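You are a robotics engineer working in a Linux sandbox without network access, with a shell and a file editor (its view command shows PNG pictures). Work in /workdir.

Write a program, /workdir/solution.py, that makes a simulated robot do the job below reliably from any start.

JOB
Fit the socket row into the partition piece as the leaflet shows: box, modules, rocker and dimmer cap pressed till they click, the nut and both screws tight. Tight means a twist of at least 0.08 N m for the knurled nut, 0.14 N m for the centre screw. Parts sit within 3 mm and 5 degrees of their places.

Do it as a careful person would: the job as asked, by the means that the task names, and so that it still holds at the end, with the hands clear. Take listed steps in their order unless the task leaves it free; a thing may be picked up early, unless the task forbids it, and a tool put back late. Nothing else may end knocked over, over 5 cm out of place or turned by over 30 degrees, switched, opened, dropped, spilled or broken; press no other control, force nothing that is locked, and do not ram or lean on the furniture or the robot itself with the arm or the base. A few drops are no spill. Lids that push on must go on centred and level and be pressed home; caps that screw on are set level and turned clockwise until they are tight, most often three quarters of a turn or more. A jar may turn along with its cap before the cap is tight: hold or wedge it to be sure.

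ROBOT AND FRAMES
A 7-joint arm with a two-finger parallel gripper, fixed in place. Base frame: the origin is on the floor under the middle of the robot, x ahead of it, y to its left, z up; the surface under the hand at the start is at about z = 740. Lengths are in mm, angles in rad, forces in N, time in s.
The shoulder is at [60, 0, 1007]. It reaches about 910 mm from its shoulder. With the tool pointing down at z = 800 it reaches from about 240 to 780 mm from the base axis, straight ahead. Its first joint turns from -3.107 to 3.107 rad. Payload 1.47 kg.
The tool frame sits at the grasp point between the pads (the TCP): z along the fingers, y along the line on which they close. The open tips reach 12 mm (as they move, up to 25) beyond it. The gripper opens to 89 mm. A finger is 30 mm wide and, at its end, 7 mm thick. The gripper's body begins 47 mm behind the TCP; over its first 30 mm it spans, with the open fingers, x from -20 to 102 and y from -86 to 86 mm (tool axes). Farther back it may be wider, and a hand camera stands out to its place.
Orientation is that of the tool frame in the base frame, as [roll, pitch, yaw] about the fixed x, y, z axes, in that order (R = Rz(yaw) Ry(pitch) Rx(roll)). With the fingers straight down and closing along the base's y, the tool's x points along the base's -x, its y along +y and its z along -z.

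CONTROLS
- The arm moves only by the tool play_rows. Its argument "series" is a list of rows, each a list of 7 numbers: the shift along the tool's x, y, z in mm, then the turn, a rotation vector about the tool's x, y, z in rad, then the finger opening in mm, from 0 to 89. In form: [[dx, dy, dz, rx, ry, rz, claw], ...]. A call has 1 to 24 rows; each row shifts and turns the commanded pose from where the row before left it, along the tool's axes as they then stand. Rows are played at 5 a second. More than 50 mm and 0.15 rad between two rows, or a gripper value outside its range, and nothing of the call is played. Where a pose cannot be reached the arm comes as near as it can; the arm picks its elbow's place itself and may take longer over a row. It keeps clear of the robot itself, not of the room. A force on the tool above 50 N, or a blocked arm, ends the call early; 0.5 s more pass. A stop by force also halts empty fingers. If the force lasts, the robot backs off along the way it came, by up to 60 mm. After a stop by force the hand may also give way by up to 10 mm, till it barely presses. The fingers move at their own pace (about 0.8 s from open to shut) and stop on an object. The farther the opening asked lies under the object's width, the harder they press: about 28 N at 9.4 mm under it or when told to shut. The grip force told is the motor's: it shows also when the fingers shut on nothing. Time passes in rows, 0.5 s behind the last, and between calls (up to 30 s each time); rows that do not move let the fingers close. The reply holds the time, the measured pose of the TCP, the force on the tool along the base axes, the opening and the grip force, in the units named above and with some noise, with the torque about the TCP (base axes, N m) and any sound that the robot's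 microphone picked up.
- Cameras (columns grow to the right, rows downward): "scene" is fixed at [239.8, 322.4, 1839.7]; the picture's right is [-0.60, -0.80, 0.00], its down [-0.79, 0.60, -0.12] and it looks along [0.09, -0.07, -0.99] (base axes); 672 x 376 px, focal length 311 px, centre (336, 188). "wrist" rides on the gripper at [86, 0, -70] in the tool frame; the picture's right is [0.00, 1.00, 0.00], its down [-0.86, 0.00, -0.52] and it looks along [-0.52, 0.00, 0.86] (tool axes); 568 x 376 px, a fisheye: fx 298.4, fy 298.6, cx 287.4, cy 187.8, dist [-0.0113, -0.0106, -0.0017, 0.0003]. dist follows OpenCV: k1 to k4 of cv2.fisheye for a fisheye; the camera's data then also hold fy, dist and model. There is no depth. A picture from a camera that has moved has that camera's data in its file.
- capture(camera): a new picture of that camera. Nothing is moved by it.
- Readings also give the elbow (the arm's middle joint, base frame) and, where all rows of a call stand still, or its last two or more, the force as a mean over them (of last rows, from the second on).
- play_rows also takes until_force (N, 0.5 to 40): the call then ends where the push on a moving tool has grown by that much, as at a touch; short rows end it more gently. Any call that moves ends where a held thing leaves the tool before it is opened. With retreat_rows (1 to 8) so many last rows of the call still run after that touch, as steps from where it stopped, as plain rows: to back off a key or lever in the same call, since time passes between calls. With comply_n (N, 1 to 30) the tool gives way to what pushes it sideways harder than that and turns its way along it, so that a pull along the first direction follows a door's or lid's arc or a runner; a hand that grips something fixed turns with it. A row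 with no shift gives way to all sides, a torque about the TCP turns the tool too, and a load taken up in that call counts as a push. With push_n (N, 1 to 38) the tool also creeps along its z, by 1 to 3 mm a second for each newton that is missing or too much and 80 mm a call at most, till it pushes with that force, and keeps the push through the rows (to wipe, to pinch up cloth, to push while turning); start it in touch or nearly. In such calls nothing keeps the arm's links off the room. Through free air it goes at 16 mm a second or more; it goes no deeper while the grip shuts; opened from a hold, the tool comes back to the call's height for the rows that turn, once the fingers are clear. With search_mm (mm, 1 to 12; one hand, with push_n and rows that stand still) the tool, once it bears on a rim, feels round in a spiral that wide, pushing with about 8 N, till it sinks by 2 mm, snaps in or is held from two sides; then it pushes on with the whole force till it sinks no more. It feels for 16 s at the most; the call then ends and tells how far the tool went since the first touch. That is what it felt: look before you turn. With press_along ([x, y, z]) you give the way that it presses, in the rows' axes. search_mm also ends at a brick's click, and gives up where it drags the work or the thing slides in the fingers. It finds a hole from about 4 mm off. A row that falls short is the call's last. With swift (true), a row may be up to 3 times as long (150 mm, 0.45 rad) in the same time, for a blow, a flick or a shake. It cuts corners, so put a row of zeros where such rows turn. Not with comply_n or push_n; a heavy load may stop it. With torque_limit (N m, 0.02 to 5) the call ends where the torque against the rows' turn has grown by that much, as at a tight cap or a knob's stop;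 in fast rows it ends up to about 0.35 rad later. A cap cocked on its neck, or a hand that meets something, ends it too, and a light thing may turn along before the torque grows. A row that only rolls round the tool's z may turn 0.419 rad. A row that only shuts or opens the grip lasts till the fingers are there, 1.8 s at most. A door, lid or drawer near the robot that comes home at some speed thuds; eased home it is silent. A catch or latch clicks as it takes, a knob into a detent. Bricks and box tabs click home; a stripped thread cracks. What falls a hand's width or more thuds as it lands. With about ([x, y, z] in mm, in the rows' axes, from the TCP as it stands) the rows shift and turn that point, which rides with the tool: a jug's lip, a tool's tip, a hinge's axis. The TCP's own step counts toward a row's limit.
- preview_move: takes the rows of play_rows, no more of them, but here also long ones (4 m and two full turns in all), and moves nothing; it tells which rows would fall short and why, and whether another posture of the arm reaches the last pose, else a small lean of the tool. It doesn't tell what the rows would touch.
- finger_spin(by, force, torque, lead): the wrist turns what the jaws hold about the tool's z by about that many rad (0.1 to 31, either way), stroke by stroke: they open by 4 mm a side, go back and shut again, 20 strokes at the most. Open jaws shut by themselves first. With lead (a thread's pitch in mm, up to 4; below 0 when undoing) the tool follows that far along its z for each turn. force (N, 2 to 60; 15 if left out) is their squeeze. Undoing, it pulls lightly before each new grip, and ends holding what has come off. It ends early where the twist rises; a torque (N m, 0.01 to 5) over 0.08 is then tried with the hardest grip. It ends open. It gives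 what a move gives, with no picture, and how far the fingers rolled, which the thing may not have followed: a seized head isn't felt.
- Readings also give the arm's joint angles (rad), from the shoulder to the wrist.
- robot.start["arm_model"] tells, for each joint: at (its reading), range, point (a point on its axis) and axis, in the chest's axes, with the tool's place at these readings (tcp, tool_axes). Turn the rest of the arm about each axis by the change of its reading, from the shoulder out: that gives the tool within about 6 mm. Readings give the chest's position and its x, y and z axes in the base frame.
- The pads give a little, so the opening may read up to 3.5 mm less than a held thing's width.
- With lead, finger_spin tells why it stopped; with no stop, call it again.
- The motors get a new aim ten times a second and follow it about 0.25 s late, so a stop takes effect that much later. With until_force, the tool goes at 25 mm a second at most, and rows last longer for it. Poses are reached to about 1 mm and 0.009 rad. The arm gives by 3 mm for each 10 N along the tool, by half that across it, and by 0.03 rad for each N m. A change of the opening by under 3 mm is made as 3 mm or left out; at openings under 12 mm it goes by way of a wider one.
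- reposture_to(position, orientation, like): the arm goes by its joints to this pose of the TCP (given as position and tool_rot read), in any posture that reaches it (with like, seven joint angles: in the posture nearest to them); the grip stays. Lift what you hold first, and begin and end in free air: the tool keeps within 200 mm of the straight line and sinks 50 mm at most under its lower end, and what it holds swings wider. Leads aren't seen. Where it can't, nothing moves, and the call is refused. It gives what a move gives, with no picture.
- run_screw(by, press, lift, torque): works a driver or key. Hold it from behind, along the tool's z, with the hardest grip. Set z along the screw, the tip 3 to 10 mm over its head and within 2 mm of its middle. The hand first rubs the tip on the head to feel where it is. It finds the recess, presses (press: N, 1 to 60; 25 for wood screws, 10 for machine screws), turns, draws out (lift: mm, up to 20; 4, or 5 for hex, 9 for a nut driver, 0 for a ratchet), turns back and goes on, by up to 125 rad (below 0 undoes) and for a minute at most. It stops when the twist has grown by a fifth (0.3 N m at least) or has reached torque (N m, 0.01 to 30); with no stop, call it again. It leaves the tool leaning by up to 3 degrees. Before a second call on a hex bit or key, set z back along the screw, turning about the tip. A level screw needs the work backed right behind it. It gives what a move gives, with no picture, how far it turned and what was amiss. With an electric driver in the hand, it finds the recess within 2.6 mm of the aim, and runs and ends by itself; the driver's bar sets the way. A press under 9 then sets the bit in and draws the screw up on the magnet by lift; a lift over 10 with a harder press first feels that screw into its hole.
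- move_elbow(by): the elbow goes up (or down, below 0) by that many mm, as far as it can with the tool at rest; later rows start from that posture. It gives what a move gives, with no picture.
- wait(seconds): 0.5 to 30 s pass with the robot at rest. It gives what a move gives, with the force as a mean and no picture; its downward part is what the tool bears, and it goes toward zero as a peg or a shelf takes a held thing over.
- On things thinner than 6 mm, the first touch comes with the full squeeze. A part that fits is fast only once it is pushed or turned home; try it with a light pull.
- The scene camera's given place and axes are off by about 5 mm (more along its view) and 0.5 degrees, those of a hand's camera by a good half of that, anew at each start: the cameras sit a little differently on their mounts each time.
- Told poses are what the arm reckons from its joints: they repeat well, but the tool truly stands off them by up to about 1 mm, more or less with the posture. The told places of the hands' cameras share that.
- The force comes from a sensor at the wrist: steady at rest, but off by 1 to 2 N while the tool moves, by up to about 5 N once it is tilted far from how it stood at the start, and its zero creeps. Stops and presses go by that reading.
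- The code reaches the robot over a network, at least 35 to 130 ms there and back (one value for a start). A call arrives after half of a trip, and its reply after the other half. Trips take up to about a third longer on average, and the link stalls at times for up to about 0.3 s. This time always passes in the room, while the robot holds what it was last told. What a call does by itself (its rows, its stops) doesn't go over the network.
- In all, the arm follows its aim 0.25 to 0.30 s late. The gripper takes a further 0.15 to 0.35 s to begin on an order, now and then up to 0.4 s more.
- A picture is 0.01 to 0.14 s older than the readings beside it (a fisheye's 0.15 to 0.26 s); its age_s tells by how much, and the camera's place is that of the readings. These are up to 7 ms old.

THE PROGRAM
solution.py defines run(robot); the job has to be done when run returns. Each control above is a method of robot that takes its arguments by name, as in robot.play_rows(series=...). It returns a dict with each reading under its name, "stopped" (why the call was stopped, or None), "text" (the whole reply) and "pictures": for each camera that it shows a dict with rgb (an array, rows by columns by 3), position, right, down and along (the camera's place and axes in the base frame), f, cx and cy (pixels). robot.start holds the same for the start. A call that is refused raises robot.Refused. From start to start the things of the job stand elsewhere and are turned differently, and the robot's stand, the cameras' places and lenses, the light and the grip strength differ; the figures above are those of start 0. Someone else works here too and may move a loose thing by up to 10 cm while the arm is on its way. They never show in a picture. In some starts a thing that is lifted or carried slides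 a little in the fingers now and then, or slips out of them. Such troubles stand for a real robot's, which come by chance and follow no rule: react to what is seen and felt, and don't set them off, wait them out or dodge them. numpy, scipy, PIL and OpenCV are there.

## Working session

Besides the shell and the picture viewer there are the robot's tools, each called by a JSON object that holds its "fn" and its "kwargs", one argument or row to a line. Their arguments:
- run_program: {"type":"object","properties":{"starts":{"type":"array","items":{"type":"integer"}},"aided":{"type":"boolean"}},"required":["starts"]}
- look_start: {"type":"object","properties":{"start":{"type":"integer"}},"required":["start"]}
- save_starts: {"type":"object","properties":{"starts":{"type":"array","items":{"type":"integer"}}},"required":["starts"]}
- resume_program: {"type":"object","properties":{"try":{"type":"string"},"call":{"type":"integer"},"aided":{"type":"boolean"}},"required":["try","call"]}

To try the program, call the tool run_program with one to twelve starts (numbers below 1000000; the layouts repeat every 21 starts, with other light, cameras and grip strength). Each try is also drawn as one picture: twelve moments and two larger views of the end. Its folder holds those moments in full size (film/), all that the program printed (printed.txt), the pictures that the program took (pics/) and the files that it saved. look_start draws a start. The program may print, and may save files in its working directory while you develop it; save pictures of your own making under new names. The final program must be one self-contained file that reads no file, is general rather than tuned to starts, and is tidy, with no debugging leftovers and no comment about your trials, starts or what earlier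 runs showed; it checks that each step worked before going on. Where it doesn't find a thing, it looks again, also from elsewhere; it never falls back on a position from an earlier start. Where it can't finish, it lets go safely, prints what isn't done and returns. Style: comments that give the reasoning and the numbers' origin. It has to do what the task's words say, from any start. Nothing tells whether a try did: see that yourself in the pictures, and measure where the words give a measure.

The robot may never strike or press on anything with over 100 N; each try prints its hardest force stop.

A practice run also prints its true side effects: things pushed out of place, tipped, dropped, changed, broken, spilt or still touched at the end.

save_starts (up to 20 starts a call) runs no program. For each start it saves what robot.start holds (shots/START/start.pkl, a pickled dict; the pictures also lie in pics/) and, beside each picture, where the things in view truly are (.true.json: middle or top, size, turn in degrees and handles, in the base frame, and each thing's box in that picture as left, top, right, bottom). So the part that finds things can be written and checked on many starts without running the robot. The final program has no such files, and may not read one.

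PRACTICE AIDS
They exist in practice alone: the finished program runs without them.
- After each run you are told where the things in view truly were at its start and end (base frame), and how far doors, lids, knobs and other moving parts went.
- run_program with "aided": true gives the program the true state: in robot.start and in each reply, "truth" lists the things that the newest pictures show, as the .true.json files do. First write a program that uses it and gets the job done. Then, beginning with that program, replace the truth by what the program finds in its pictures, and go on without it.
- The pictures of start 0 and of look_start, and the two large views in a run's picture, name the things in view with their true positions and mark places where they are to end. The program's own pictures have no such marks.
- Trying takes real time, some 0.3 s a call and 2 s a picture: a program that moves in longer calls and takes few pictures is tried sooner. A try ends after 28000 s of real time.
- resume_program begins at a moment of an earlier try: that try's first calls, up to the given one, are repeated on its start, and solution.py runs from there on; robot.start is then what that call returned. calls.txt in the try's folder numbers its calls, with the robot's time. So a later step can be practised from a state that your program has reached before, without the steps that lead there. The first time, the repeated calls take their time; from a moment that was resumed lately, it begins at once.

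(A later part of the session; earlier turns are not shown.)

```bash
cd /workdir && wc -l src/*.py && cat build.sh && cat src/a_arm.py
```

```text
   275 src/a_arm.py
   233 src/b_shapes.py
   183 src/c_vision.py
    56 src/d_screw.py
   166 src/d_survey.py
   288 src/e_bench.py
   200 src/f_hand.py
   175 src/g_take.py
   341 src/h_job.py
    11 src/z_run.py
  1928 total
#!/bin/bash
# build.sh main.py : development build with tracing
cd /workdir; cat src/[a-y]_*.py dev/trace.py dev/aid.py "$@" > solution.py
import heapq
from contextlib import suppress
from copy import copy
from itertools import islice, product

import cv2
import numpy as np
from scipy.fft import fft2, ifft2
from scipy.optimize import minimize
from scipy.spatial.transform import Rotation

UP = np.array([0., 0., 1.])
DEG = np.pi / 180


class Trouble(Exception):
    """A step did not work; whoever catches it tries again or gives up."""


class Refusal(Trouble):
    """The robot did not take a call."""


# ---------------------------------------------------------------- poses (4 x 4 matrices, mm)

def pose(p=(0, 0, 0), turn=(0, 0, 0)):
    T = np.eye(4)
    T[:3, :3] = cv2.Rodrigues(np.asarray(turn, float))[0]
    T[:3, 3] = p
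    return T


def flat(x, y, z, yaw=0.):
    return pose((x, y, z), (0, 0, yaw))


def inv(T):
    out = np.eye(4)
    out[:3, :3] = T[:3, :3].T
    out[:3, 3] = -T[:3, :3].T @ T[:3, 3]
    return out


def apply(T, points):
    return np.asarray(points, float) @ T[:3, :3].T + T[:3, 3]


def turn_of(T):
    return Rotation.from_matrix(T[:3, :3]).as_rotvec()


def yaw_of(T):
    return np.arctan2(T[1, 0], T[0, 0])


def lean_of(T):
    """Angle between a pose's z and the vertical, up or down."""
    return np.arccos(min(1., abs(T[2, 2])))


def upright(T):
    return T[2, 2] > np.cos(15 * DEG)


def raised(T, dz):
    return pose((0, 0, dz)) @ T


def wrap(angle, period=2 * np.pi):
    return (angle + period / 2) % period - period / 2


def norm(v):
    return float(np.linalg.norm(v))


def between(A, B, share):
    T = A @ pose(turn=turn_of(inv(A) @ B) * share)
    T[:3, 3] = A[:3, 3] + (B[:3, 3] - A[:3, 3]) * share
    return T


# A level pose times DOWN is the tool pointing down, its camera on the pose's +x side.
DOWN = pose(turn=(np.pi, 0, 0))


def tip(opening):
    """How far the fingertips reach beyond the TCP: they swing on links of 55 mm, which
    stand straight at an opening of 19 mm (measured by touching the bench)."""
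    return 25.3 - 55 + np.sqrt(55 ** 2 - (opening / 2 - 9.5) ** 2)


# ---------------------------------------------------------------- the arm

SPRING = 1.85     # N for each mm that the commanded pose lies under a tool that bears on something


class Chain:
    """The arm's kinematics, from the model that the robot tells at the start."""

    def __init__(self, start):
        model = start["arm_model"]
        chest = np.eye(4)
        chest[:3, :3] = np.array(start["chest axes"]).T
        chest[:3, 3] = start["chest position"]
        self.at, self.range = np.array(model["at"]), np.array(model["range"])
        self.points = apply(chest, model["point"])
        self.axes = np.array(model["axis"]) @ chest[:3, :3].T
        self.axes /= np.linalg.norm(self.axes, axis=1)[:, None]
        self.tool = chest @ pose(model["tcp"], Rotation.from_matrix(np.array(model["tool_axes"]).T).as_rotvec())
        self.shoulder = self.points[0]

    def forward(self, q):
        """The tool's pose, and a point on each joint's axis and that axis."""
        R, t, points, axes = np.eye(3), np.zeros(3), [], []
        for point, axis, angle in zip(self.points, self.axes, q - self.at):
            points.append(R @ point + t)
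            axes.append(R @ axis)
            R = R @ cv2.Rodrigues(axis * angle)[0]
            t = points[-1] - R @ point
        T = np.eye(4)
        T[:3, :3], T[:3, 3] = R, t
        return T @ self.tool, np.array(points), np.array(axes)

    def polar(self, T):
        x, y = T[:2, 3] - self.shoulder[:2]
        return np.hypot(x, y), np.arctan2(y, x)

    def solve(self, T, near=None):
        """Joints for a pose with the elbow on top (third joint at 0), or None. Margins are
        kept to the joints' ends and to the stretched arm, where it would follow badly, and the
        elbow is kept from swinging far back, where the camera's mast stands."""
        bearing = self.polar(T)[1]
        heading = np.arctan2(T[0, 1], -T[1, 1])
        q = np.array([bearing, 0.3, 0, 1.6, 0, 1.2, wrap(bearing - heading)] if near is None else near, float)
        q[2] = 0
        free = [0, 1, 3, 4, 5, 6]
        for _ in range(30):
            now, points, axes = self.forward(q)
            error = np.r_[(T[:3, 3] - now[:3, 3]) / 300, now[:3, :3] @ turn_of(inv(now) @ T)]
            if np.abs(error).max() < 1e-3:
                q[6] = wrap(q[6])
                inside = np.all((q > self.range[:, 0] + 0.12) & (q < self.range[:, 1] - 0.12))
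                return q if inside and q[3] > 0.72 and q[1] > -0.75 else None
            J = np.c_[np.cross(axes, now[:3, 3] - points) / 300, axes].T[:, free]
            step = J.T @ np.linalg.solve(J @ J.T + 1e-3 * np.eye(6), error)
            q[free] += step * min(1, 0.5 / np.abs(step).max())
        return None


class Arm:
    """Turns poses into rows. Rows count from the commanded pose, so that one is tracked."""

    def __init__(self, robot):
        self.robot, self.chain = robot, Chain(robot.start)
        self.reply, self.heard = robot.start, ""
        self.slipped = False
        self.aim, self.opening = self.pose, 89.

    @property
    def pose(self):
        return pose(self.reply["position"], Rotation.from_euler("xyz", self.reply["tool_rot"]).as_rotvec())

    @property
    def joints(self):
        return np.array(self.reply["joint angles"])

    @property
    def width(self):
        return self.reply["width"]

    @property
    def force(self):
        return np.array(self.reply["contact_force"])

    @property
    def snapped(self):
        """A push fit is heard to snap as it takes and to pop if it is pulled out again."""
        return self.heard.rfind("snap") > self.heard.rfind("pop")

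    def call(self, control, **arguments):
        try:
            self.reply = getattr(self.robot, control)(**arguments)
        except self.robot.Refused as refusal:
            raise Refusal(f"{control} was refused: {refusal}")
        self.heard += "".join(line for line in self.reply["text"].splitlines() if line.startswith("heard"))
        trace(self, control, arguments)
        # Fingers that press while they stand apart give way, which is told as a slip too.
        if "left the tool" in (self.reply["stopped"] or "") and self.opening == 0:
            self.slipped = True
            raise Trouble("a thing slipped out of the fingers")
        return self.reply["stopped"]

    def resync(self):
        """After a stop the commanded pose is where the tool got to. Its turn is kept unless
        that changed, since the readings' turn is coarser than the tracked one."""
        turned = norm(turn_of(inv(self.aim) @ self.pose)) > 0.03
        self.aim = self.pose if turned else pose(self.reply["position"], turn_of(self.aim))

    def play(self, poses, still=0, **options):
        """Go through the poses, then stand for some rows. Gives the reason of a stop, if any."""
        poses = list(poses)
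        poses += [poses[-1] if poses else self.aim] * still
        for first in range(0, len(poses), 24):
            rows = []
            for T in poses[first:first + 24]:
                # The robot takes a row to 0.1 mm and 0.001 rad, so the aim is tracked that way too.
                step = inv(self.aim) @ T
                shift, turn = step[:3, 3].round(1), turn_of(step).round(3)
                rows.append([float(v) for v in (*shift, *turn, self.opening)])
                self.aim = self.aim @ pose(shift, turn)
            stopped = self.call("play_rows", series=rows, **options)
            if "out of reach" in self.reply["text"]:
                self.resync()
                raise Trouble("the arm fell short of a pose")
            if stopped or (norm(self.force) < 3 and norm(self.aim[:3, 3] - self.reply["position"]) > 4.5):
                self.resync()
            if stopped:
                return stopped
        return None

    def line(self, T, step=40., still=0, **options):
        move = inv(self.aim) @ T
        count = int(max(1, np.ceil(norm(move[:3, 3]) / step), np.ceil(norm(turn_of(move)) / 0.13)))
        return self.play([between(self.aim, T, (i + 1) / count) for i in range(count)], still, **options)

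    def lift(self, by, step=40., **options):
        return self.line(raised(self.aim, by), step, **options)

    def shift(self, by, step=40., **options):
        return self.line(pose(by) @ self.aim, step, **options)

    def press(self, rest):
        """Push straight down, in steps, till a push fit snaps. They take up to 45 N, and at 50 N
        the robot stops by itself. The arm would push the tool outward by half as much, so the
        aim is drawn inward and follows the sideways force."""
        bearing = self.chain.polar(self.aim)[1]
        inward = -0.13 * np.array([np.cos(bearing), np.sin(bearing)])
        for _ in range(12):
            push = self.force[2] - rest
            if push > 45.5 or self.snapped:
                break
            depth = min(5, (47 - push) / 2)
            if self.shift((*(inward * depth * (push > 3) + 0.12 * self.force[:2]), -depth), step=3, still=1):
                break
        # Some push is left on, since a pull of 5 N may undo the fit.
        push = self.force[2] - rest
        if push > 8:
            self.shift((self.reply["position"] - self.aim[:3, 3]) * (1 - 6 / push), step=3, still=1)

    def push(self, force, rows, rest, **options):
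        """Let the robot itself keep up a downward push. It does not tell how deep it leaves the
        commanded pose, so that is reckoned from the load."""
        self.play([], still=rows, push_n=force, press_along=[float(v) for v in -self.aim[2, :3]], **options)
        self.aim = pose(self.pose[:3, 3] - (self.force[2] - rest) / SPRING * UP, turn_of(self.aim))

    def relax(self, rest=0.):
        """Take the aim back to where the tool stands, so that it bears on nothing."""
        for _ in range(3):
            if abs(self.force[2] - rest) < 3 and norm(self.force[:2]) < 3:
                break
            self.shift(np.array(self.reply["position"]) - self.aim[:3, 3] + 0.1 * (self.force - rest * UP), step=8, still=1)

    def grip(self, opening):
        self.opening = float(np.clip(opening, 0, 89))
        return self.play([], still=3)

    def swing(self, T, joints):
        """Go to a pose by the joints, which also brings the elbow back on top."""
        self.call("reposture_to", position=[float(v) for v in T[:3, 3]], like=[float(v) for v in joints],
                  orientation=[float(v) for v in Rotation.from_matrix(T[:3, :3]).as_euler("xyz")])
        self.aim = T
        if self.reply["stopped"]:
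            self.resync()
            raise Trouble("the arm was stopped on its way")
```

```bash
cd /workdir && cat src/b_shapes.py
```

```text
# ---------------------------------------------------------------- shapes
# Sizes were measured in close pictures. A part's frame has its origin under its middle and
# its x along the row. An edge sample is: point, tangent, and the depth of the face under the
# edge, given below 0 where the edge is rounded and shows only as an outline.

def stroke(a, b, count, drop=0.):
    a, b = np.array(a, float), np.array(b, float)
    share = 0.06 + 0.88 * (np.arange(count)[:, None] + 0.5) / count
    return np.c_[a + (b - a) * share, np.tile((b - a) / norm(b - a), (count, 1)), np.full(count, drop)]


def rectangle(length, width, z, x=0., y=0., drop=0., pitch=3.):
    corners = [(x + i * length / 2, y + j * width / 2, z) for i, j in ((-1, -1), (1, -1), (1, 1), (-1, 1))]
    return np.vstack([stroke(corners[i], corners[(i + 1) % 4], max(2, int((length, width)[i % 2] / pitch)), drop)
                      for i in range(4)])


def circle(diameter, z, x=0., y=0., drop=0.):
    a = np.linspace(0, 2 * np.pi, max(10, int(diameter * 1.3)), endpoint=False)
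    return np.c_[x + diameter / 2 * np.cos(a), y + diameter / 2 * np.sin(a), 0 * a + z,
                 -np.sin(a), np.cos(a), 0 * a, 0 * a + drop]


def walls(length, width, low, high):
    """A block's foot and its upright edges."""
    return np.vstack([rectangle(length, width, low)] + [stroke((x, y, low), (x, y, high), int((high - low) / 3))
                                                        for x in (-length / 2, length / 2) for y in (-width / 2, width / 2)])


def hole(edges):
    """Outlines run with the material on their left, so a hole's runs the other way round."""
    return edges * (1, 1, 1, -1, -1, -1, 1)


def apply_edges(T, edges):
    return np.c_[apply(T, edges[:, :3]), edges[:, 3:6] @ T[:3, :3].T, edges[:, 6]]


def block(length, width, low, high, x=0., y=0.):
    """A solid is the matrix that takes the cube from -1 to 1 to it, so poses move it."""
    return pose((x, y, (low + high) / 2)) @ np.diag([length / 2, width / 2, (high - low) / 2, 1])


def beam(a, b, half):
    """A solid round the line from a to b."""
    solid = pose((a + b) / 2, Rotation.align_vectors([b - a], [UP])[0].as_rotvec())
    return solid @ np.diag([half, half, norm(b - a) / 2 + half / 2, 1])


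def clearance(A, B, enough=40.):
    """The least gap between two sets of solids, by separating axes; below 0 they overlap."""
    apart = A[:, None, :3, 3] - B[None, :, :3, 3]
    size = [np.linalg.norm(S[:, :3, :3], axis=(1, 2)) for S in (A, B)]
    i, j = np.nonzero(np.linalg.norm(apart, axis=2) < size[0][:, None] + size[1] + enough)
    if not len(i):
        return enough
    a, b = A[i, :3, :3].swapaxes(1, 2), B[j, :3, :3].swapaxes(1, 2)
    axes = np.concatenate([a, b, np.cross(a[:, :, None], b[:, None]).reshape(-1, 9, 3)], 1)
    lengths = np.linalg.norm(axes, axis=2)
    gaps = np.abs((axes * apart[i, j, None]).sum(2)) - np.abs(axes @ np.concatenate([a, b], 1).swapaxes(1, 2)).sum(2)
    return min(enough, np.where(lengths > 1e-3, gaps / (lengths + 1e-9), -1e3).max(1).min())


def lowest(solids):
    return (solids[:, 2, 3] - np.abs(solids[:, 2, :3]).sum(1)).min()


def hidden(eye, points, solids, grow=0.):
    """Which points have a solid between them and the eye."""
    if not len(solids):
        return np.zeros(len(points), bool)
    half = np.linalg.norm(solids[:, :3, :3], axis=1)[:, None]
    axes = solids[:, :3, :3] / half
    start = (eye - solids[:, None, :3, 3]) @ axes
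    ray = (points - eye) @ axes + 1e-9
    a, b = (-half - grow - start) / ray, (half + grow - start) / ray
    enter, leave = np.minimum(a, b).max(2), np.maximum(a, b).min(2)
    return ((enter < leave) & (leave > 0) & (enter < 1)).any(0)


def spots(xs, ys, z):
    return np.array([(x, y, z) for x in xs for y in ys], float)


class Shape:
    """tone is the colour at the points of face, as tone() gives it. slack is how many pixels an
    edge may be off: more on a bevel, which shows now one border, now the other. turn is the
    range of headings that look different. The edges below are sought only once it has tumbled."""

    def __init__(self, edges, solids, tone, face, below=(), slack=0.8, turn=(0, 180)):
        self.edges, self.solids, self.tone, self.face = np.vstack(edges), np.array(solids), np.array(tone), face
        self.slack, self.turn = slack, turn
        reach = np.abs(self.solids[:, :3, 3]) + np.abs(self.solids[:, :3, :3]).sum(2)
        self.length, self.width, self.height = reach.max(0) * (2, 2, 1)
        self.tumbled = copy(self)
        self.tumbled.edges, self.tumbled.tumbled = np.vstack([*edges, *below]), self.tumbled


PITCH = 71.                                  # from one place of the row to the next
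PLACES = (np.arange(4) - 1.5) * PITCH
BOARD = 62.5                                 # the partition's top over the bench
SLOT = (282., 68.2)                          # its opening
PLATE, BLOCK_TOP, BLOCK = 28., 38., 46.      # a module's plate, and the block that stands on it
BUSH = 10.                                   # the threaded bush on the dimmer module
RIM = 45.                                    # the box's rim over its bottom
FRAME_TOP, LEDGE = 12., 7.                   # the frame's face, and the ledge that bears the covers
COVER, COVER_FLOOR = 55., 9.                 # a cover's side, and the floor that bears its screw
LEANING = pose(turn=(57 * DEG, 0, 0))        # the leaflet's slope
BIT, DRIVER = 6., 225.6                      # the driver's tip and top over the bench when it is in its block
HEAD, SHANK, SCREW = 9., 10.5, 15.           # a screw: width of the head, length under it and in all
# A screw's frame is that of one lying on head and tip, with the head over the origin and the
# tip toward -x. This is where its tip then is, with z up its axis.
SCREW_TIP = pose((0, 0, 4.8), (0, 76.5 * DEG, 0)) @ pose((0, 0, -12.5))
WHITE, RED = (-0.12, 0.27, 0.39), (0.87, 0.2, -0.7)


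def module(tone, *edges, extra=()):
    """Under the plate hangs a body with a catch on two sides."""
    return Shape([rectangle(70, 70, PLATE), rectangle(BLOCK, BLOCK, PLATE), rectangle(42, 42, BLOCK_TOP, drop=-10),
                  rectangle(5, 5, PLATE, y=30), rectangle(5, 5, PLATE, y=-30), *edges],
                 [block(70, 70, PLATE - 1.5, PLATE), block(38, 38, 0, PLATE), block(BLOCK, 12, 10, PLATE),
                  block(BLOCK, BLOCK, PLATE - 4, PLATE + 6), block(42, 42, PLATE, BLOCK_TOP), *extra],
                 tone, spots((-15, 15), (-15, 15), BLOCK_TOP),
                 [walls(38, 38, 0, PLATE - 4), rectangle(BLOCK, BLOCK, PLATE - 1.5), rectangle(70, 70, PLATE - 1.5),
                  rectangle(5, 5, PLATE - 1.5, y=30), rectangle(5, 5, PLATE - 1.5, y=-30)])


def corners(z, out=19):
    return spots((-out, out), (-out, out), z)


def cover(height, bore, edges, solids, tone, **options):
    """Underneath, a cover is a tray that goes over its module's block."""
    tray = [block(COVER, 3.5, 0, 6, y=s * 25.75) for s in (-1, 1)] + [block(3.5, COVER, 0, 6, x=s * 25.75) for s in (-1, 1)]
    below = [walls(COVER, COVER, 0, height), rectangle(48, 48, 0), rectangle(48, 48, 6)] + [circle(bore, 6)] * (bore > 0)
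    return Shape(edges, [block(COVER, COVER, 6, COVER_FLOOR), *tray, *solids], tone, corners(height), below, **options)


SHAPES = {
    "partition": Shape(
        [rectangle(340, 150, BOARD, drop=12, pitch=6), hole(rectangle(*SLOT, BOARD, drop=12, pitch=6))]
        + [circle(7.3, BOARD, x, y) for x in (-150, 0, 150) for y in (-60, 60)],
        [block(340, 41, BOARD - 12.5, BOARD, y=s * 54.6) for s in (-1, 1)]
        + [block(29, 150, BOARD - 12.5, BOARD, x=s * 155.5) for s in (-1, 1)]
        + [block(340, 34, 0, BOARD - 12.5, y=s * 57) for s in (-1, 1)],
        (-0.34, 0.19, 0.24), spots((-100, -50, 50, 100), (-55, 55), BOARD)),
    # The leaflet leans back from its front edge, which is its origin; the slab stands for its prop too.
    "leaflet": Shape(
        [apply_edges(LEANING, stroke(a, b, count)) for a, b, count in
         (((-210, 0, 0), (210, 0, 0), 30), ((210, 0, 0), (210, 30, 0), 15), ((-210, 30, 0), (-210, 0, 0), 15))],
        [LEANING @ block(420, 316, -60, 0, y=158), block(420, 90, 0, 160, y=150)],
        (-0.08, 0.2, 0), apply(LEANING, spots(range(-190, 191, 20), (8, 30, 60), 0)), slack=1.5, turn=(-35, 35)),
    # The driver as it stands in its block: the cross on its top and the black pads on two sides.
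    "driver": Shape(
        [rectangle(12, 2.7, DRIVER, pitch=1.5), rectangle(2.7, 12, DRIVER, pitch=1.5)]
        + [apply_edges(pose((0, s * 21.5, 163.7), (np.pi / 2, 0, 0)), rectangle(25.9, 64, 0, pitch=2)) for s in (-1, 1)],
        [block(42, 42, 120, DRIVER), block(26, 26, 92, 120), block(6, 6, BIT, 92)], RED, corners(DRIVER, 11)),
    # The block is as brown as the bench, so it is told by the driver that stands in it.
    "tool block": Shape(
        [rectangle(70, 105, 70), rectangle(12, 2.7, DRIVER, pitch=1), rectangle(2.7, 12, DRIVER, pitch=1)],
        [block(70, 105, 0, 70)], RED, corners(DRIVER, 11), slack=1.5),
    "box": Shape(
        [rectangle(286.6, 73.2, RIM, pitch=4), rectangle(276.4, 62.8, RIM, pitch=4)]
        + [circle(20, 3, x) for x in PLACES],
        [block(286, 5, 0, RIM, y=s * 34) for s in (-1, 1)] + [block(5, 73, 0, RIM, x=s * 140.7) for s in (-1, 1)]
        + [block(280, 66, 0, 2)] + [block(2, 64, 0, RIM - 3, x=x) for x in (-PITCH, 0, PITCH)]
        + [block(7, 7, 0, RIM + 1, x, s * 30) for x in PLACES for s in (-1, 1)],
        (0.77, -0.5, -0.87), spots(np.r_[PLACES - 18, PLACES + 18], (-12, 12), 3), [walls(286, 73, 0, RIM)]),
    "frame": Shape(
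        [rectangle(292.4, 79.4, FRAME_TOP, drop=-12, pitch=4)] + [rectangle(47, 47, LEDGE, x, pitch=4) for x in PLACES]
        + [hole(rectangle(56, 56, FRAME_TOP, x, drop=5, pitch=4)) for x in PLACES],
        [block(294, 12.5, 0, FRAME_TOP, y=s * 34.25) for s in (-1, 1)]
        + [block(15, 81, 0, FRAME_TOP, x=x) for x in (-PITCH, 0, PITCH)]
        + [block(12.5, 81, 0, FRAME_TOP, x=s * 140.75) for s in (-1, 1)]
        + [block(280, 5, 0, LEDGE, y=s * 26) for s in (-1, 1)] + [block(24, 56, 0, LEDGE, x=x) for x in (-PITCH, 0, PITCH)]
        + [block(5, 56, 0, LEDGE, x=s * 132.5) for s in (-1, 1)],
        WHITE, spots((-PITCH, 0, PITCH), (-20, 0, 20), FRAME_TOP),
        [walls(294, 81, 0, FRAME_TOP)] + [rectangle(47, 47, 0, x, pitch=4) for x in PLACES]),
    "dimmer module": module((-0.8, -0.3, -0.1), extra=[block(BUSH, BUSH, BLOCK_TOP, 48), block(6, 6, 48, 60)]),
    "data module": module((-0.6, 0.9, -0.55), rectangle(5, 5, BLOCK_TOP), rectangle(12, 12, BLOCK_TOP, 14),
                          rectangle(12, 12, BLOCK_TOP, -14)),
    "power module": module((-0.11, 0.27, -0.8), rectangle(5, 5, BLOCK_TOP), circle(6, BLOCK_TOP, 9.5),
                           circle(6, BLOCK_TOP, -9.5)),
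    "switch module": module((-0.13, 0.28, -0.08), rectangle(14, 24, BLOCK_TOP)),
    "socket cover": cover(
        15, 5.3, [rectangle(COVER, COVER, 15, drop=15), hole(circle(38.1, 15, drop=6)), circle(5.3, COVER_FLOOR),
                  circle(5, COVER_FLOOR, 9.5), circle(5, COVER_FLOOR, -9.5)],
        [block(COVER, 8, 6, 15, y=s * 23.5) for s in (-1, 1)] + [block(8, COVER, 6, 15, x=s * 23.5) for s in (-1, 1)], RED),
    "data cover": cover(
        14, 5.3, [rectangle(16.8, 53.8, 14, s * 18.3, drop=5) for s in (-1, 1)]
        + [rectangle(12, 12, 14, s * 18, pitch=2) for s in (-1, 1)] + [circle(5.3, COVER_FLOOR)],
        [block(17.5, COVER, 6, 14, s * 18.75) for s in (-1, 1)], (-0.24, 0.43, 0.13)),
    "dimmer cover": cover(9, 10.6, [rectangle(COVER, COVER, 9, drop=9), circle(10.6, 9)], [], WHITE, turn=(0, 90)),
    "rocker": cover(13.2, 0, [rectangle(54, 54, 13.2, drop=13), stroke((-27, 0, 14), (27, 0, 14), 18)],
                    [block(54, 54, 6, 13.2)], (-0.13, 0.29, 0.1), slack=2.),
    # The cap is black but for the disc on its top; of its outline only the foot is sharp.
    "cap": Shape([circle(25.8, 22), circle(35.7, 20.5, drop=-20), circle(36.4, 0)],
                 [flat(0, 0, 0, a * DEG) @ block(35, 9.4, 0, 20.5) for a in range(0, 180, 30)] + [block(18, 18, 0, 22)],
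                 (-0.03, 0.1, -0.7), circle(31, 22)[:, :3], [circle(28.5, 0)], slack=1.2, turn=(0, 0)),
    "nut": Shape([circle(21, 9, drop=9), circle(12, 9)], [block(21, 21, 0, 9)], (0.05, -0.3, -0.1), circle(16.5, 9)[:, :3],
                 [circle(21, 0), circle(12, 0)], turn=(0, 0)),
    # A hand screwdriver and a wooden strip with two holes are only in the way.
    "hand driver": Shape([rectangle(62, 32, 22, x=-57), rectangle(90, 5.4, 15, x=50, pitch=5)],
                         [block(106, 34, 0, 22, x=-53), block(100, 6, 0, 15, x=50)],
                         (-0.08, 0.23, -0.7), spots((-75, -60, -45), (-4, 4), 28), slack=2.5, turn=(0, 360)),
    "strip": Shape([rectangle(22, 90, 14), circle(5.4, 14, y=22.5), circle(5.4, 14, y=-22.5)], [block(22, 90, 0, 14)],
                   (0.07, -0.13, 0.05), spots((-4, 4), (-34, 0, 34), 14), slack=1.5),
    "screw": Shape([circle(HEAD, 0)], [SCREW_TIP @ block(4.5, 4.5, 0, SHANK), SCREW_TIP @ block(HEAD, HEAD, SHANK, SCREW)],
                   None, None),
}


def fingers(opening):
    """The fingers in the tool's frame. Their outline was felt against an edge: 7 mm thick at
    the tip, 14 up to 40 mm from it, then widening to the knuckle."""
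    end = tip(opening)
    steps = (7, 0, 10), (14, 10, 40), (19, 40, 46), (26, 46, 52), (34, 52, 56), (43, 56, 75)
    return np.array([block(30, thick, end - far, end - near, y=side * (opening + thick) / 2)
                     for side in (-1, 1) for thick, near, far in steps])


def hand_body(opening):
    """As the scene camera shows them: the fingers' links, the tapering body, the wrist's last
    link, the camera and its stalk, and a small box on the back."""
    return np.array([block(30, opening + 90, -85, -47), block(46, 98, -75, -47), block(58, 98, -105, -75),
                     block(76, 98, -150, -105), block(90, 100, -250, -150), block(36, 26, -102, -62, x=89),
                     block(44, 10, -128, -90, x=56), block(26, 38, -120, -78, x=-43)])


def hand(opening):
    return np.concatenate([fingers(opening), hand_body(opening)])
```

```bash
cd /workdir && cat src/c_vision.py
```

```text
# ---------------------------------------------------------------- pictures

class View:
    """A picture and its camera. mount is the error of the told camera pose, in its own axes."""

    def __init__(self, picture, tool=None, opening=0., on_tool=None):
        self.data, self.tool, self.opening = picture, tool, opening
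        self.rgb = cv2.GaussianBlur(picture["rgb"].astype(np.float32), (0, 0), 0.6)
        axes = np.array([picture["right"], picture["down"], picture["along"]]).T
        self.told = self.camera = pose(picture["position"], Rotation.from_matrix(axes).as_rotvec())
        if on_tool is not None:
            self.told = self.camera = tool @ on_tool
        self.fingers = [] if tool is None else tool @ fingers(opening)
        self.explain(())

    def mounted(self, mount):
        self.camera = self.told @ mount
        return self

    @property
    def eye(self):
        return self.camera[:3, 3]

    def project(self, points):
        data = self.data
        x, y, z = np.moveaxis((points - self.eye) @ self.camera[:3, :3], -1, 0)
        if "dist" in data:
            radius = np.hypot(x, y) + 1e-9
            angle = np.arctan2(radius, z)
            scale = angle * np.polyval([*data["dist"][::-1], 1], angle ** 2) / radius
        else:
            scale = 1 / np.maximum(z, 1e-3)
        return np.stack([data["f"] * scale * x + data["cx"], data.get("fy", data["f"]) * scale * y + data["cy"]], -1)

    def ground(self, pixels, height):
        """The points at that height which these pixels show."""
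        data = self.data
        xy = (np.asarray(pixels, float) - (data["cx"], data["cy"])) / (data["f"], data.get("fy", data["f"]))
        radius = np.linalg.norm(xy, axis=-1, keepdims=True) + 1e-9
        angle = radius if "dist" in data else np.arctan(radius)
        for _ in range(5 * ("dist" in data)):
            angle = radius / np.polyval([*data["dist"][::-1], 1], angle ** 2)
        ray = np.concatenate([xy / radius * np.sin(angle), np.cos(angle)], -1) @ self.camera[:3, :3].T
        return self.eye + ray * (height - self.eye[2]) / np.minimum(ray[..., 2:], -1e-3)

    def inside(self, pixels):
        """Within the picture, and within the fisheye's round field, which ends at 315 px."""
        height, width = self.rgb.shape[:2]
        u, v = pixels[..., 0], pixels[..., 1]
        good = (u > 4) & (u < width - 5) & (v > 4) & (v < height - 5)
        if "dist" in self.data:
            good &= (np.hypot(u - self.data["cx"], v - self.data["cy"]) < 305) & (v < height - 16)
        return good

    def sample(self, pixels, image=None):
        pixels = pixels.astype(np.float32)
        return cv2.remap(self.rgb if image is None else image, pixels[..., 0], pixels[..., 1], cv2.INTER_CUBIC).clip(0)

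    def clear(self, solids):
        """A mask of the pixels that show neither the fingers nor these solids."""
        mask = self.inside(np.moveaxis(np.indices(self.rgb.shape[:2])[::-1], 0, -1)).astype(np.float32)
        for solid in (*self.fingers, *solids):
            # A fisheye bends long edges, so long solids are drawn piece by piece.
            counts = np.ceil(np.linalg.norm(solid[:3, :3], axis=0) / 25).astype(int)
            lattice = np.stack(np.meshgrid(*(np.linspace(-1, 1, n + 1) for n in counts), indexing="ij"), -1)
            pixels = np.clip(self.project(apply(solid, lattice)), -2000, 2000).astype(np.int32)
            for i, j, k in np.ndindex(*counts):
                cv2.fillConvexPoly(mask, cv2.convexHull(pixels[i:i + 2, j:j + 2, k:k + 2].reshape(-1, 2)), 0)
        return cv2.erode(mask, np.ones((3, 3)))

    def explain(self, things):
        """Mark the edges of known things, given as shape and pose: new is low there, else 1."""
        self.new = np.ones(self.rgb.shape[:2], np.float32)
        solids = [T @ shape.solids for shape, T in things]
        for shape, T in things:
            edges = apply_edges(T, shape.tumbled.edges)
            edges = edges[~hidden(self.eye, edges[:, :3], np.concatenate(solids), -0.4)]
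            ends = self.project(edges[:, None, :3] + edges[:, None, 3:6] * [[-3], [3]])
            cv2.polylines(self.new, np.round(ends.clip(-2000, 2000)).astype(np.int32), False, 0.25, 3)

    def meter(self, partition):
        """Take the bench's colour, which is most of what lies round the partition."""
        points = apply(partition, np.mgrid[-380:400:10, -200:200:10, 0:1].reshape(3, -1).T)
        colours = self.sample(self.project(points)[None])[0, self.sees(points, partition @ SHAPES["partition"].solids)]
        self.wood = np.median(colours, 0) if len(colours) else np.ones(3)
        for _ in range(3 * (len(colours) > 20)):
            off = np.linalg.norm(tone(colours, self.wood) * (1, 1, 0.3), axis=1)
            self.wood = np.median(colours[off <= np.median(off)], 0)
        return self

    def sees(self, points, blockers=()):
        return (self.inside(self.project(points)) & ~hidden(self.eye, points, self.fingers, 1.5)
                & ~hidden(self.eye, points, blockers, 0.5))

    def edges(self, shape, T, reach, blockers):
        """Look for the shape's edges within reach pixels of where pose T puts them. Gives the
        samples that should show, and the edge's pixel, normal and step in grey levels at each."""
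        points = apply(T, shape.edges[:, :3])
        pixels = self.project(points)
        along = self.project(points + shape.edges[:, 3:6] @ T[:3, :3].T) - pixels
        along /= np.linalg.norm(along, axis=1)[:, None] + 1e-9
        normal = along[:, ::-1] * [-1, 1]
        shown = self.sees(points, blockers) & ~hidden(self.eye, points, T @ shape.solids, -0.4)
        # A side face seen almost edge-on puts a second edge right next to the one sought.
        drop = shape.edges[:, 6]
        side = ((self.project(points - np.abs(drop[:, None]) * T[:3, 2]) - pixels) * normal).sum(1)
        shown &= np.where(drop < 0, side < -2, (side < 0.4) | (side > 3.5))
        if not shown.any():
            return shown, pixels[shown], normal[shown], np.zeros(0)
        pixels, along, normal = pixels[shown], along[shown], normal[shown]
        offsets = np.arange(-reach - 0.75, reach + 0.76, 0.25)
        line = pixels[:, None] + offsets[:, None] * normal[:, None]
        profile = sum(self.sample(line + k * along[:, None]) for k in (-1, 0, 1)) / 3
        slope = np.linalg.norm(profile[:, 4:] - profile[:, :-4], axis=2)
        before, here, after, offsets = slope[:, :-2], slope[:, 1:-1], slope[:, 2:], offsets[3:-3]
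        # Of the peaks the nearest fairly strong one is taken, so strength counts by its root.
        merit = ((here >= before) & (here > after)) * np.sqrt(here) * np.exp(-0.5 * (offsets / reach) ** 2)
        best = np.arange(len(pixels)), merit.argmax(1)
        a, b, c = before[best], here[best], after[best]
        offset = offsets[best[1]] + 0.125 * np.clip((a - c) / np.minimum(a - 2 * b + c, -1e-6), -1, 1)
        return shown, pixels + offset[:, None] * normal, normal, (merit[best] > 0) * b


def settle(residuals, x, spread, pixel):
    """Robust least squares: residuals in pixels, x drawn toward 0 as far as spread says."""
    for _ in range(4):
        r = residuals(x)
        J = np.stack([(residuals(x + step) - r) / 1e-3 for step in np.diag(spread * 1e-3)], 1)
        # Neighbouring samples share their errors, so four of them count as one.
        weight = 0.25 / (pixel ** 2 + r ** 2)
        x = x - spread * np.linalg.solve(J.T @ (J * weight[:, None]) + np.eye(len(x)), J.T @ (weight * r) + x / spread)
    return x


# How far a pose may be from its guess: x, y, z in mm and turns about them in rad.
LYING = np.array([15, 15, 0.7, 0.002, 0.002, 0.3])
TUMBLED = np.array([5, 5, 8, 0.2, 0.2, 0.15])
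# Between the pads, in the tool's frame: as it was gripped, and after it has slid.
GRIPPED = np.array([1.5, 1.5, 0.4, 0.003, 0.005, 0.008])
SLID = np.array([2, 1, 3, 0.005, 0.05, 0.008])
MOUNT = np.array([2.5, 2.5, 5, 0.005, 0.005, 0.005])


class Fit:
    """The pose that lays a shape's edges on those of the pictures. With mount (the guess and
    its spread) the camera's mount is fitted along with it. share is the part of the edges that
    should show and were found within a pixel; strength counts faint ones less, since grain gives them too."""

    def __init__(self, shape, guess, views, spread=LYING, reach=6., blockers=(), mount=None, about=None):
        shape = shape if upright(guess) else shape.tumbled
        about = pose(apply(guess, (0, 0, shape.height))) if about is None else about

        def place(x):
            if mount:
                self.mount = mount[0] @ pose(x[6:9], x[9:])
                for view in views:
                    view.mounted(self.mount)
            return about @ pose(x[:3], x[3:6]) @ inv(about) @ guess

        def residuals(x):
            points = apply(place(x), shape.edges[:, :3])
            return np.concatenate([((view.project(points[shown]) - pixels) * normal).sum(1)[step > 4]
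                                   for view, (shown, pixels, normal, step) in zip(views, seen)])

        spread = np.r_[spread, mount[1] if mount else []]
        if shape.turn == (0, 0) and upright(guess) and spread[5] > 0.1:
            spread[5] = 1e-4        # a round part shows no turn
        x = np.zeros(len(spread))
        for reach in (reach, max(2., reach * 0.7), max(2., reach * 0.45), 2., 1.5):
            seen = [view.edges(shape, place(x), reach, blockers) for view in views]
            x = settle(residuals, x, spread, reach / 5)
        r = np.abs(residuals(x))
        self.pose, self.count = place(x), sum(shown.sum() for shown, *_ in seen)
        self.share = (r < shape.slack).sum() / max(self.count, 1)
        worth = np.concatenate([(step / (step + 10) * view.new[tuple(pixels.round().astype(int).clip(0, np.array(view.new.shape[::-1]) - 1).T[::-1])])[step > 4]
                                for view, (_, pixels, _, step) in zip(views, seen)])
        self.strength = (worth / (1 + (r / shape.slack) ** 4)).sum() / max(self.count, 1)
        trace_fit(self, shape, views, seen)

    def good(self, share=0.6):
        return self.count >= 20 and self.share >= share
```

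```bash
cd /workdir && cat src/d_screw.py src/d_survey.py
```

```text
def brassness(rgb):
    """Brass gives back far less blue than the wood does, in light and shade alike."""
    return np.log((rgb[..., 0] + rgb[..., 1] + 12) / (2 * rgb[..., 2] + 12))


class ScrewFit:
    """A screw is too small and shiny for edges, so its outline is laid over its colour."""

    PARTS = [apply(SCREW_TIP, np.vstack([circle(width, z)[:, :3] for width, z in rings]))
             for rings in (((3.2, 0), (4.5, 0.8), (4.5, SHANK)), ((HEAD, SHANK), (HEAD, 14), (6.3, SCREW)))]

    def __init__(self, guess, view):
        self.view, self.pose, self.share = view, guess, 0.
        middle = apply(guess, (-4, 0, 3))
        if not view.sees(middle[None])[0]:
            return
        self.scale = view.data["f"] / norm(middle - view.eye)
        self.half = int(14 * self.scale) + 3
        self.centre = np.round(view.project(middle))
        window = brassness(cv2.getRectSubPix(view.rgb, (2 * self.half + 1,) * 2, tuple(self.centre)))
        window = np.maximum(window - np.median(window), 0)
        self.contrast = np.sort(window.ravel())[-int(35 * self.scale ** 2):].mean()
        self.seen = np.clip(window / (0.6 * self.contrast + 1e-3), 0, 1)
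        # The search starts on the colour's centre of mass, in every heading.
        weight = self.seen ** 3 + 1e-9
        pixel = np.array([(weight * index).sum() for index in np.indices(weight.shape)[::-1]]) / weight.sum()
        middle = view.ground(self.centre + pixel - self.half, middle[2])

        def place(x):
            return flat(middle[0] + x[0], middle[1] + x[1], guess[2, 3], x[2] / 8) @ pose((3, 0, 0))

        def mismatch(x):
            return -self.overlap(place(x))

        starts = [np.array([0, 0, 8 * yaw * DEG]) for yaw in range(0, 360, 15)]
        start = min(starts, key=mismatch)
        found = [minimize(mismatch, x, method="Nelder-Mead",
                          options=dict(initial_simplex=np.vstack([x, x + np.eye(3)]), xatol=0.03, fatol=1e-3))
                 for x in (start, start + (0, 0, 8 * np.pi))]
        best = min(found, key=lambda result: result.fun)
        self.pose, self.share = place(best.x), -best.fun
        say('   screw fit', self.pose[:3, 3], yaw_of(self.pose) / DEG, [round(-r.fun, 3) for r in found], self.contrast)

    def overlap(self, T):
        size = 2 * self.half + 1
        canvas = np.zeros((4 * size, 4 * size), np.uint8)
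        for part in self.PARTS:
            corners = (self.view.project(apply(T, part)) - self.centre + self.half + 0.375) * 64
            cv2.fillConvexPoly(canvas, cv2.convexHull(corners.astype(np.int32)), 255, shift=4)
        drawn = cv2.GaussianBlur(cv2.resize(canvas, (size, size), interpolation=cv2.INTER_AREA) / 255, (0, 0), 0.8)
        return 2 * (drawn * self.seen).sum() / ((drawn ** 2).sum() + (self.seen ** 2).sum() + 1e-6)

    def good(self):
        return self.share > 0.75 and self.contrast > 0.2


# ---------------------------------------------------------------- finding things

def tone(rgb, wood):
    """A colour against the bench's: log of red / green, of blue / green, and of green. That
    takes out the camera's colour cast and exposure."""
    red, green, blue = np.moveaxis(np.log((rgb + 10) / (wood + 10)), -1, 0)
    return np.stack([red - green, blue - green, green], -1)


class Survey:
    """Pictures from above, laid over each other on a grid round a level pose. An edge falls on
    the same cell in all of them only when the grid is set at its height."""

    def __init__(self, views, frame, half, cell=1.5):
        self.views, self.frame, self.cell = views, frame, cell
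        x, y = (np.arange(-size, size, cell) for size in half)
        self.corner, self.grid = np.array([x[0], y[0]]), np.stack([*np.meshgrid(x, y), np.zeros((len(y), len(x)))], -1)
        self.cover(())

    def cover(self, solids, outlines=()):
        """Leave out of the pictures what is known already: solids whole, and of things that may
        bear the one sought, which are given as shape and pose, the edges."""
        self.clear, self.spectra = [view.clear(solids) for view in self.views], {}
        for view in self.views:
            view.explain(outlines)

    def place(self, row, column, yaw=0.):
        return self.frame @ flat(*(self.corner + self.cell * np.array([column, row])), 0, yaw)

    def layers(self, height):
        """Each picture's pixels on the grid, with a weight that falls off with distance and slant."""
        points = apply(self.frame, self.grid + height * UP)
        for view, clear in zip(self.views, self.clear):
            pixels = view.project(points)
            steep = (view.eye[2] - points[..., 2]) / np.linalg.norm(points - view.eye, axis=-1)
            yield view, pixels, (view.sample(pixels, clear) > 0.9) * np.maximum(steep - 0.5, 0) ** 2

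    def spectrum(self, height):
        """Edges as complex numbers with twice their angle, so that dark-light and light-dark
        count alike. They saturate from a step of 5 grey levels a cell, above the wood's grain."""
        if height not in self.spectra:
            total, weights = 0, 0.01
            for view, pixels, weight in self.layers(height):
                image = view.sample(pixels)
                slope = cv2.Sobel(image, -1, 1, 0, scale=1 / 8) + 1j * cv2.Sobel(image, -1, 0, 1, scale=1 / 8)
                edge = (slope ** 2).mean(2)
                total, weights = total + weight * view.sample(pixels, view.new) * edge / (np.abs(edge) + 25), weights + weight
            self.spectra[height] = fft2((total / weights).astype(np.complex64))
        return self.spectra[height]

    def matches(self, shape, rest=np.eye(4), count=8, rises=(0,)):
        """The poses where the most of a shape's edges are met, as it rests so on the grid or is
        raised from there. Each height costs a layer, so several rises get coarser layers."""
        edges = apply_edges(rest, shape.edges)
        edges = edges[~hidden(np.array([0, 0, 5e3]), edges[:, :3], rest @ shape.solids, -0.4) & (np.abs(edges[:, 5]) < 0.8)]
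        step = 3 if len(rises) == 1 else 10
        heights = np.round(edges[:, 2] / step) * step
        levels, counts = np.unique(heights, return_counts=True)
        levels = levels[np.argsort(-counts, kind="stable")[:6]]
        spectra = np.array([[self.spectrum(level + rise) for level in levels] for rise in rises])
        size, (layer, sample) = self.grid.shape[:2], np.nonzero(levels[:, None] == heights)
        best, best_yaw = np.full((len(rises), *size), -1.), np.zeros((len(rises), *size))
        first, last = shape.turn if rest[2, 2] > 0.999 else (0, 359)
        for yaw in np.arange(first * DEG, last * DEG + 1e-3, 2 * self.cell / np.linalg.norm(edges[sample, :2], axis=1).max()):
            turned = apply_edges(flat(0, 0, 0, yaw), edges[sample])
            columns, rows = np.round(turned[:, :2] / self.cell).astype(int).T
            pattern = np.zeros(spectra.shape[1:], np.complex64)
            np.add.at(pattern, (layer, rows % size[0], columns % size[1]), -np.exp(2j * np.arctan2(turned[:, 4], turned[:, 3])))
            score = ifft2((spectra * fft2(pattern).conj()).sum(1)).real / len(sample)
            best, best_yaw = np.maximum(best, score), np.where(score > best, yaw, best_yaw)
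        for _ in range(count):
            index, row, column = peak = np.unravel_index(best.argmax(), best.shape)
            yield best[peak], raised(self.place(row, column, best_yaw[peak]) @ rest, rises[index])
            near = int(12 / self.cell)
            best[:, max(0, row - near):row + near + 1, max(0, column - near):column + near + 1] = -1

    def tone_at(self, points):
        """The colour at some points; the median over the pictures sets glare aside."""
        tones = []
        for view, clear in zip(self.views, self.clear):
            pixels = view.project(points)[None]
            shown = view.sample(pixels, clear)[0] > 0.9
            if shown.mean() > 0.6 and norm((points.mean(0) - view.eye)[:2]) < 1.1 * (view.eye[2] - points[0, 2]):
                tones.append(np.median(tone(view.sample(pixels)[0, shown], view.wood), 0))
        return np.median(tones, 0) if tones else np.full(3, 9.)

    def off_colour(self, shape, T):
        """Glare and shade change the brightness most, and strong colours more than pale ones."""
        return norm((self.tone_at(apply(T, shape.face)) - shape.tone) * (1, 1, 0.25)) / (0.3 + norm(shape.tone[:2]))

    def nearest(self, T):
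        return sorted(self.views, key=lambda view: norm((view.eye - T[:3, 3]) * (1, 1, 0.5)))[:4]

    def find(self, name, blockers=(), least=0.1):
        """Where a thing stands on the bench, or None. Edges propose places and the colour picks among them."""
        shape = SHAPES[name]
        merit, T = max(((score - self.off_colour(shape, T), T) for score, T in self.matches(shape)), key=lambda pair: pair[0])
        fit = Fit(shape, T, self.nearest(T), LYING, 4 * shape.slack + 1, blockers)
        say('find', name, 'merit %.2f' % merit, 'share %.2f' % fit.share, fit.count)
        return squared(shape, fit, self.nearest(T), blockers) if merit > least and fit.good(0.45) else None

    def tumbled_matches(self, shape):
        """Matches for a coarse set of leans and heights, the likeliest first. A long part cannot
        rise much at one end; a square one's other leans repeat these."""
        pitches = (0,) if shape.turn == (0, 0) else (0, -22, 22) if shape.length == shape.width else range(-18, 19, 6)
        found = []
        for roll, pitch in product(np.linspace(0, 180, 9), pitches):
            rest = pose(turn=(0, pitch * DEG, 0)) @ pose(turn=(roll * DEG, 0, 0))
            rest = raised(rest, -lowest(rest @ shape.solids))
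            found += [(score - 0.5 * self.off_colour(shape, T), T) for score, T in self.matches(shape, rest, 5, range(0, 90, 10))]
        return [T for _, T in sorted(found, key=lambda pair: -pair[0])]

    def find_tumbled(self, name, solids, fixed):
        """How a part lies that may have landed on any side and on anything, or None."""
        shape, level = SHAPES[name].tumbled, self.frame[2, 3]

        def judged(guess, reach):
            fit = Fit(shape, guess, self.nearest(guess), TUMBLED, reach, fixed)
            own = fit.pose @ shape.solids
            # It neither floats nor sticks in what cannot give way.
            floats, sunk = min(clearance(own, solids), lowest(own) - level), -min(clearance(own, fixed), lowest(own) - level)
            # Grain and stray edges give a strength of 0.2 anywhere; more samples above that tell more.
            evidence = (fit.strength - 0.2) * np.sqrt(fit.count / (2 * len(shape.edges)))
            fit.merit = evidence - 0.2 * self.off_colour(shape, fit.pose) - 0.02 * max(floats - 1, sunk - 1, 0)
            return fit

        def polished(fit):
            """Close parallel edges catch a fit, so it is shaken: tipped, raised and turned over."""
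            for _ in range(3):
                before, middle = fit.merit, pose(apply(fit.pose, (0, 0, shape.height / 2)))
                shakes = [pose(turn=sign * 0.12 * axis) for sign in (-1, 1) for axis in np.eye(3)[:2]] + [pose(sign * 5 * UP) for sign in (-1, 1)]
                guesses = [middle @ shake @ inv(middle) @ fit.pose for shake in shakes] + [fit.pose @ pose((0, 0, shape.height), (np.pi, 0, 0))]
                fit = max([fit] + [judged(guess, 4.) for guess in guesses], key=lambda fit: fit.merit)
                if fit.merit < before + 0.01:
                    break
            return fit

        guesses = islice((T for T in self.tumbled_matches(shape) if clearance(T @ shape.solids, fixed) > -12), 20)
        fits = sorted((judged(T, 7.) for T in guesses), key=lambda fit: -fit.merit)
        self.debug = [polished(fit) for fit in fits[:4]]
        fit = max(self.debug, key=lambda fit: fit.merit)
        return squared(shape, fit, self.nearest(fit.pose), fixed) if fit.merit > 0.15 else None

    def brass_spots(self, height=3):
        """Places of brassy spots as small as a screw, the plainest first."""
        total, weights = 0, 1e-4
        for view, pixels, weight in self.layers(height):
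            total, weights = total + weight * (brassness(view.sample(pixels)) - brassness(view.wood)), weights + weight
        spot = cv2.GaussianBlur((total / weights).astype(np.float32), (0, 0), 2 / self.cell)
        spot -= cv2.morphologyEx(spot, cv2.MORPH_OPEN, np.ones((int(16 / self.cell),) * 2))
        while spot.max() > 0.15:
            row, column = np.unravel_index(spot.argmax(), spot.shape)
            say('brass spot', spot.max(), self.corner + self.cell * np.array([column, row]))
            yield self.place(row, column)
            cv2.circle(spot, (int(column), int(row)), int(12 / self.cell), 0, -1)


def squared(shape, fit, views, blockers):
    """Of a square part's fit and that of the part turned by a quarter, the pose of the better."""
    if shape.length == shape.width and shape.turn[1] == 180:
        other = Fit(shape, fit.pose @ flat(0, 0, 0, np.pi / 2), views, LYING / 100, 2., blockers)
        say('   squared', fit.strength, other.strength)
        fit = other if other.strength > fit.strength else fit
    return fit.pose
```

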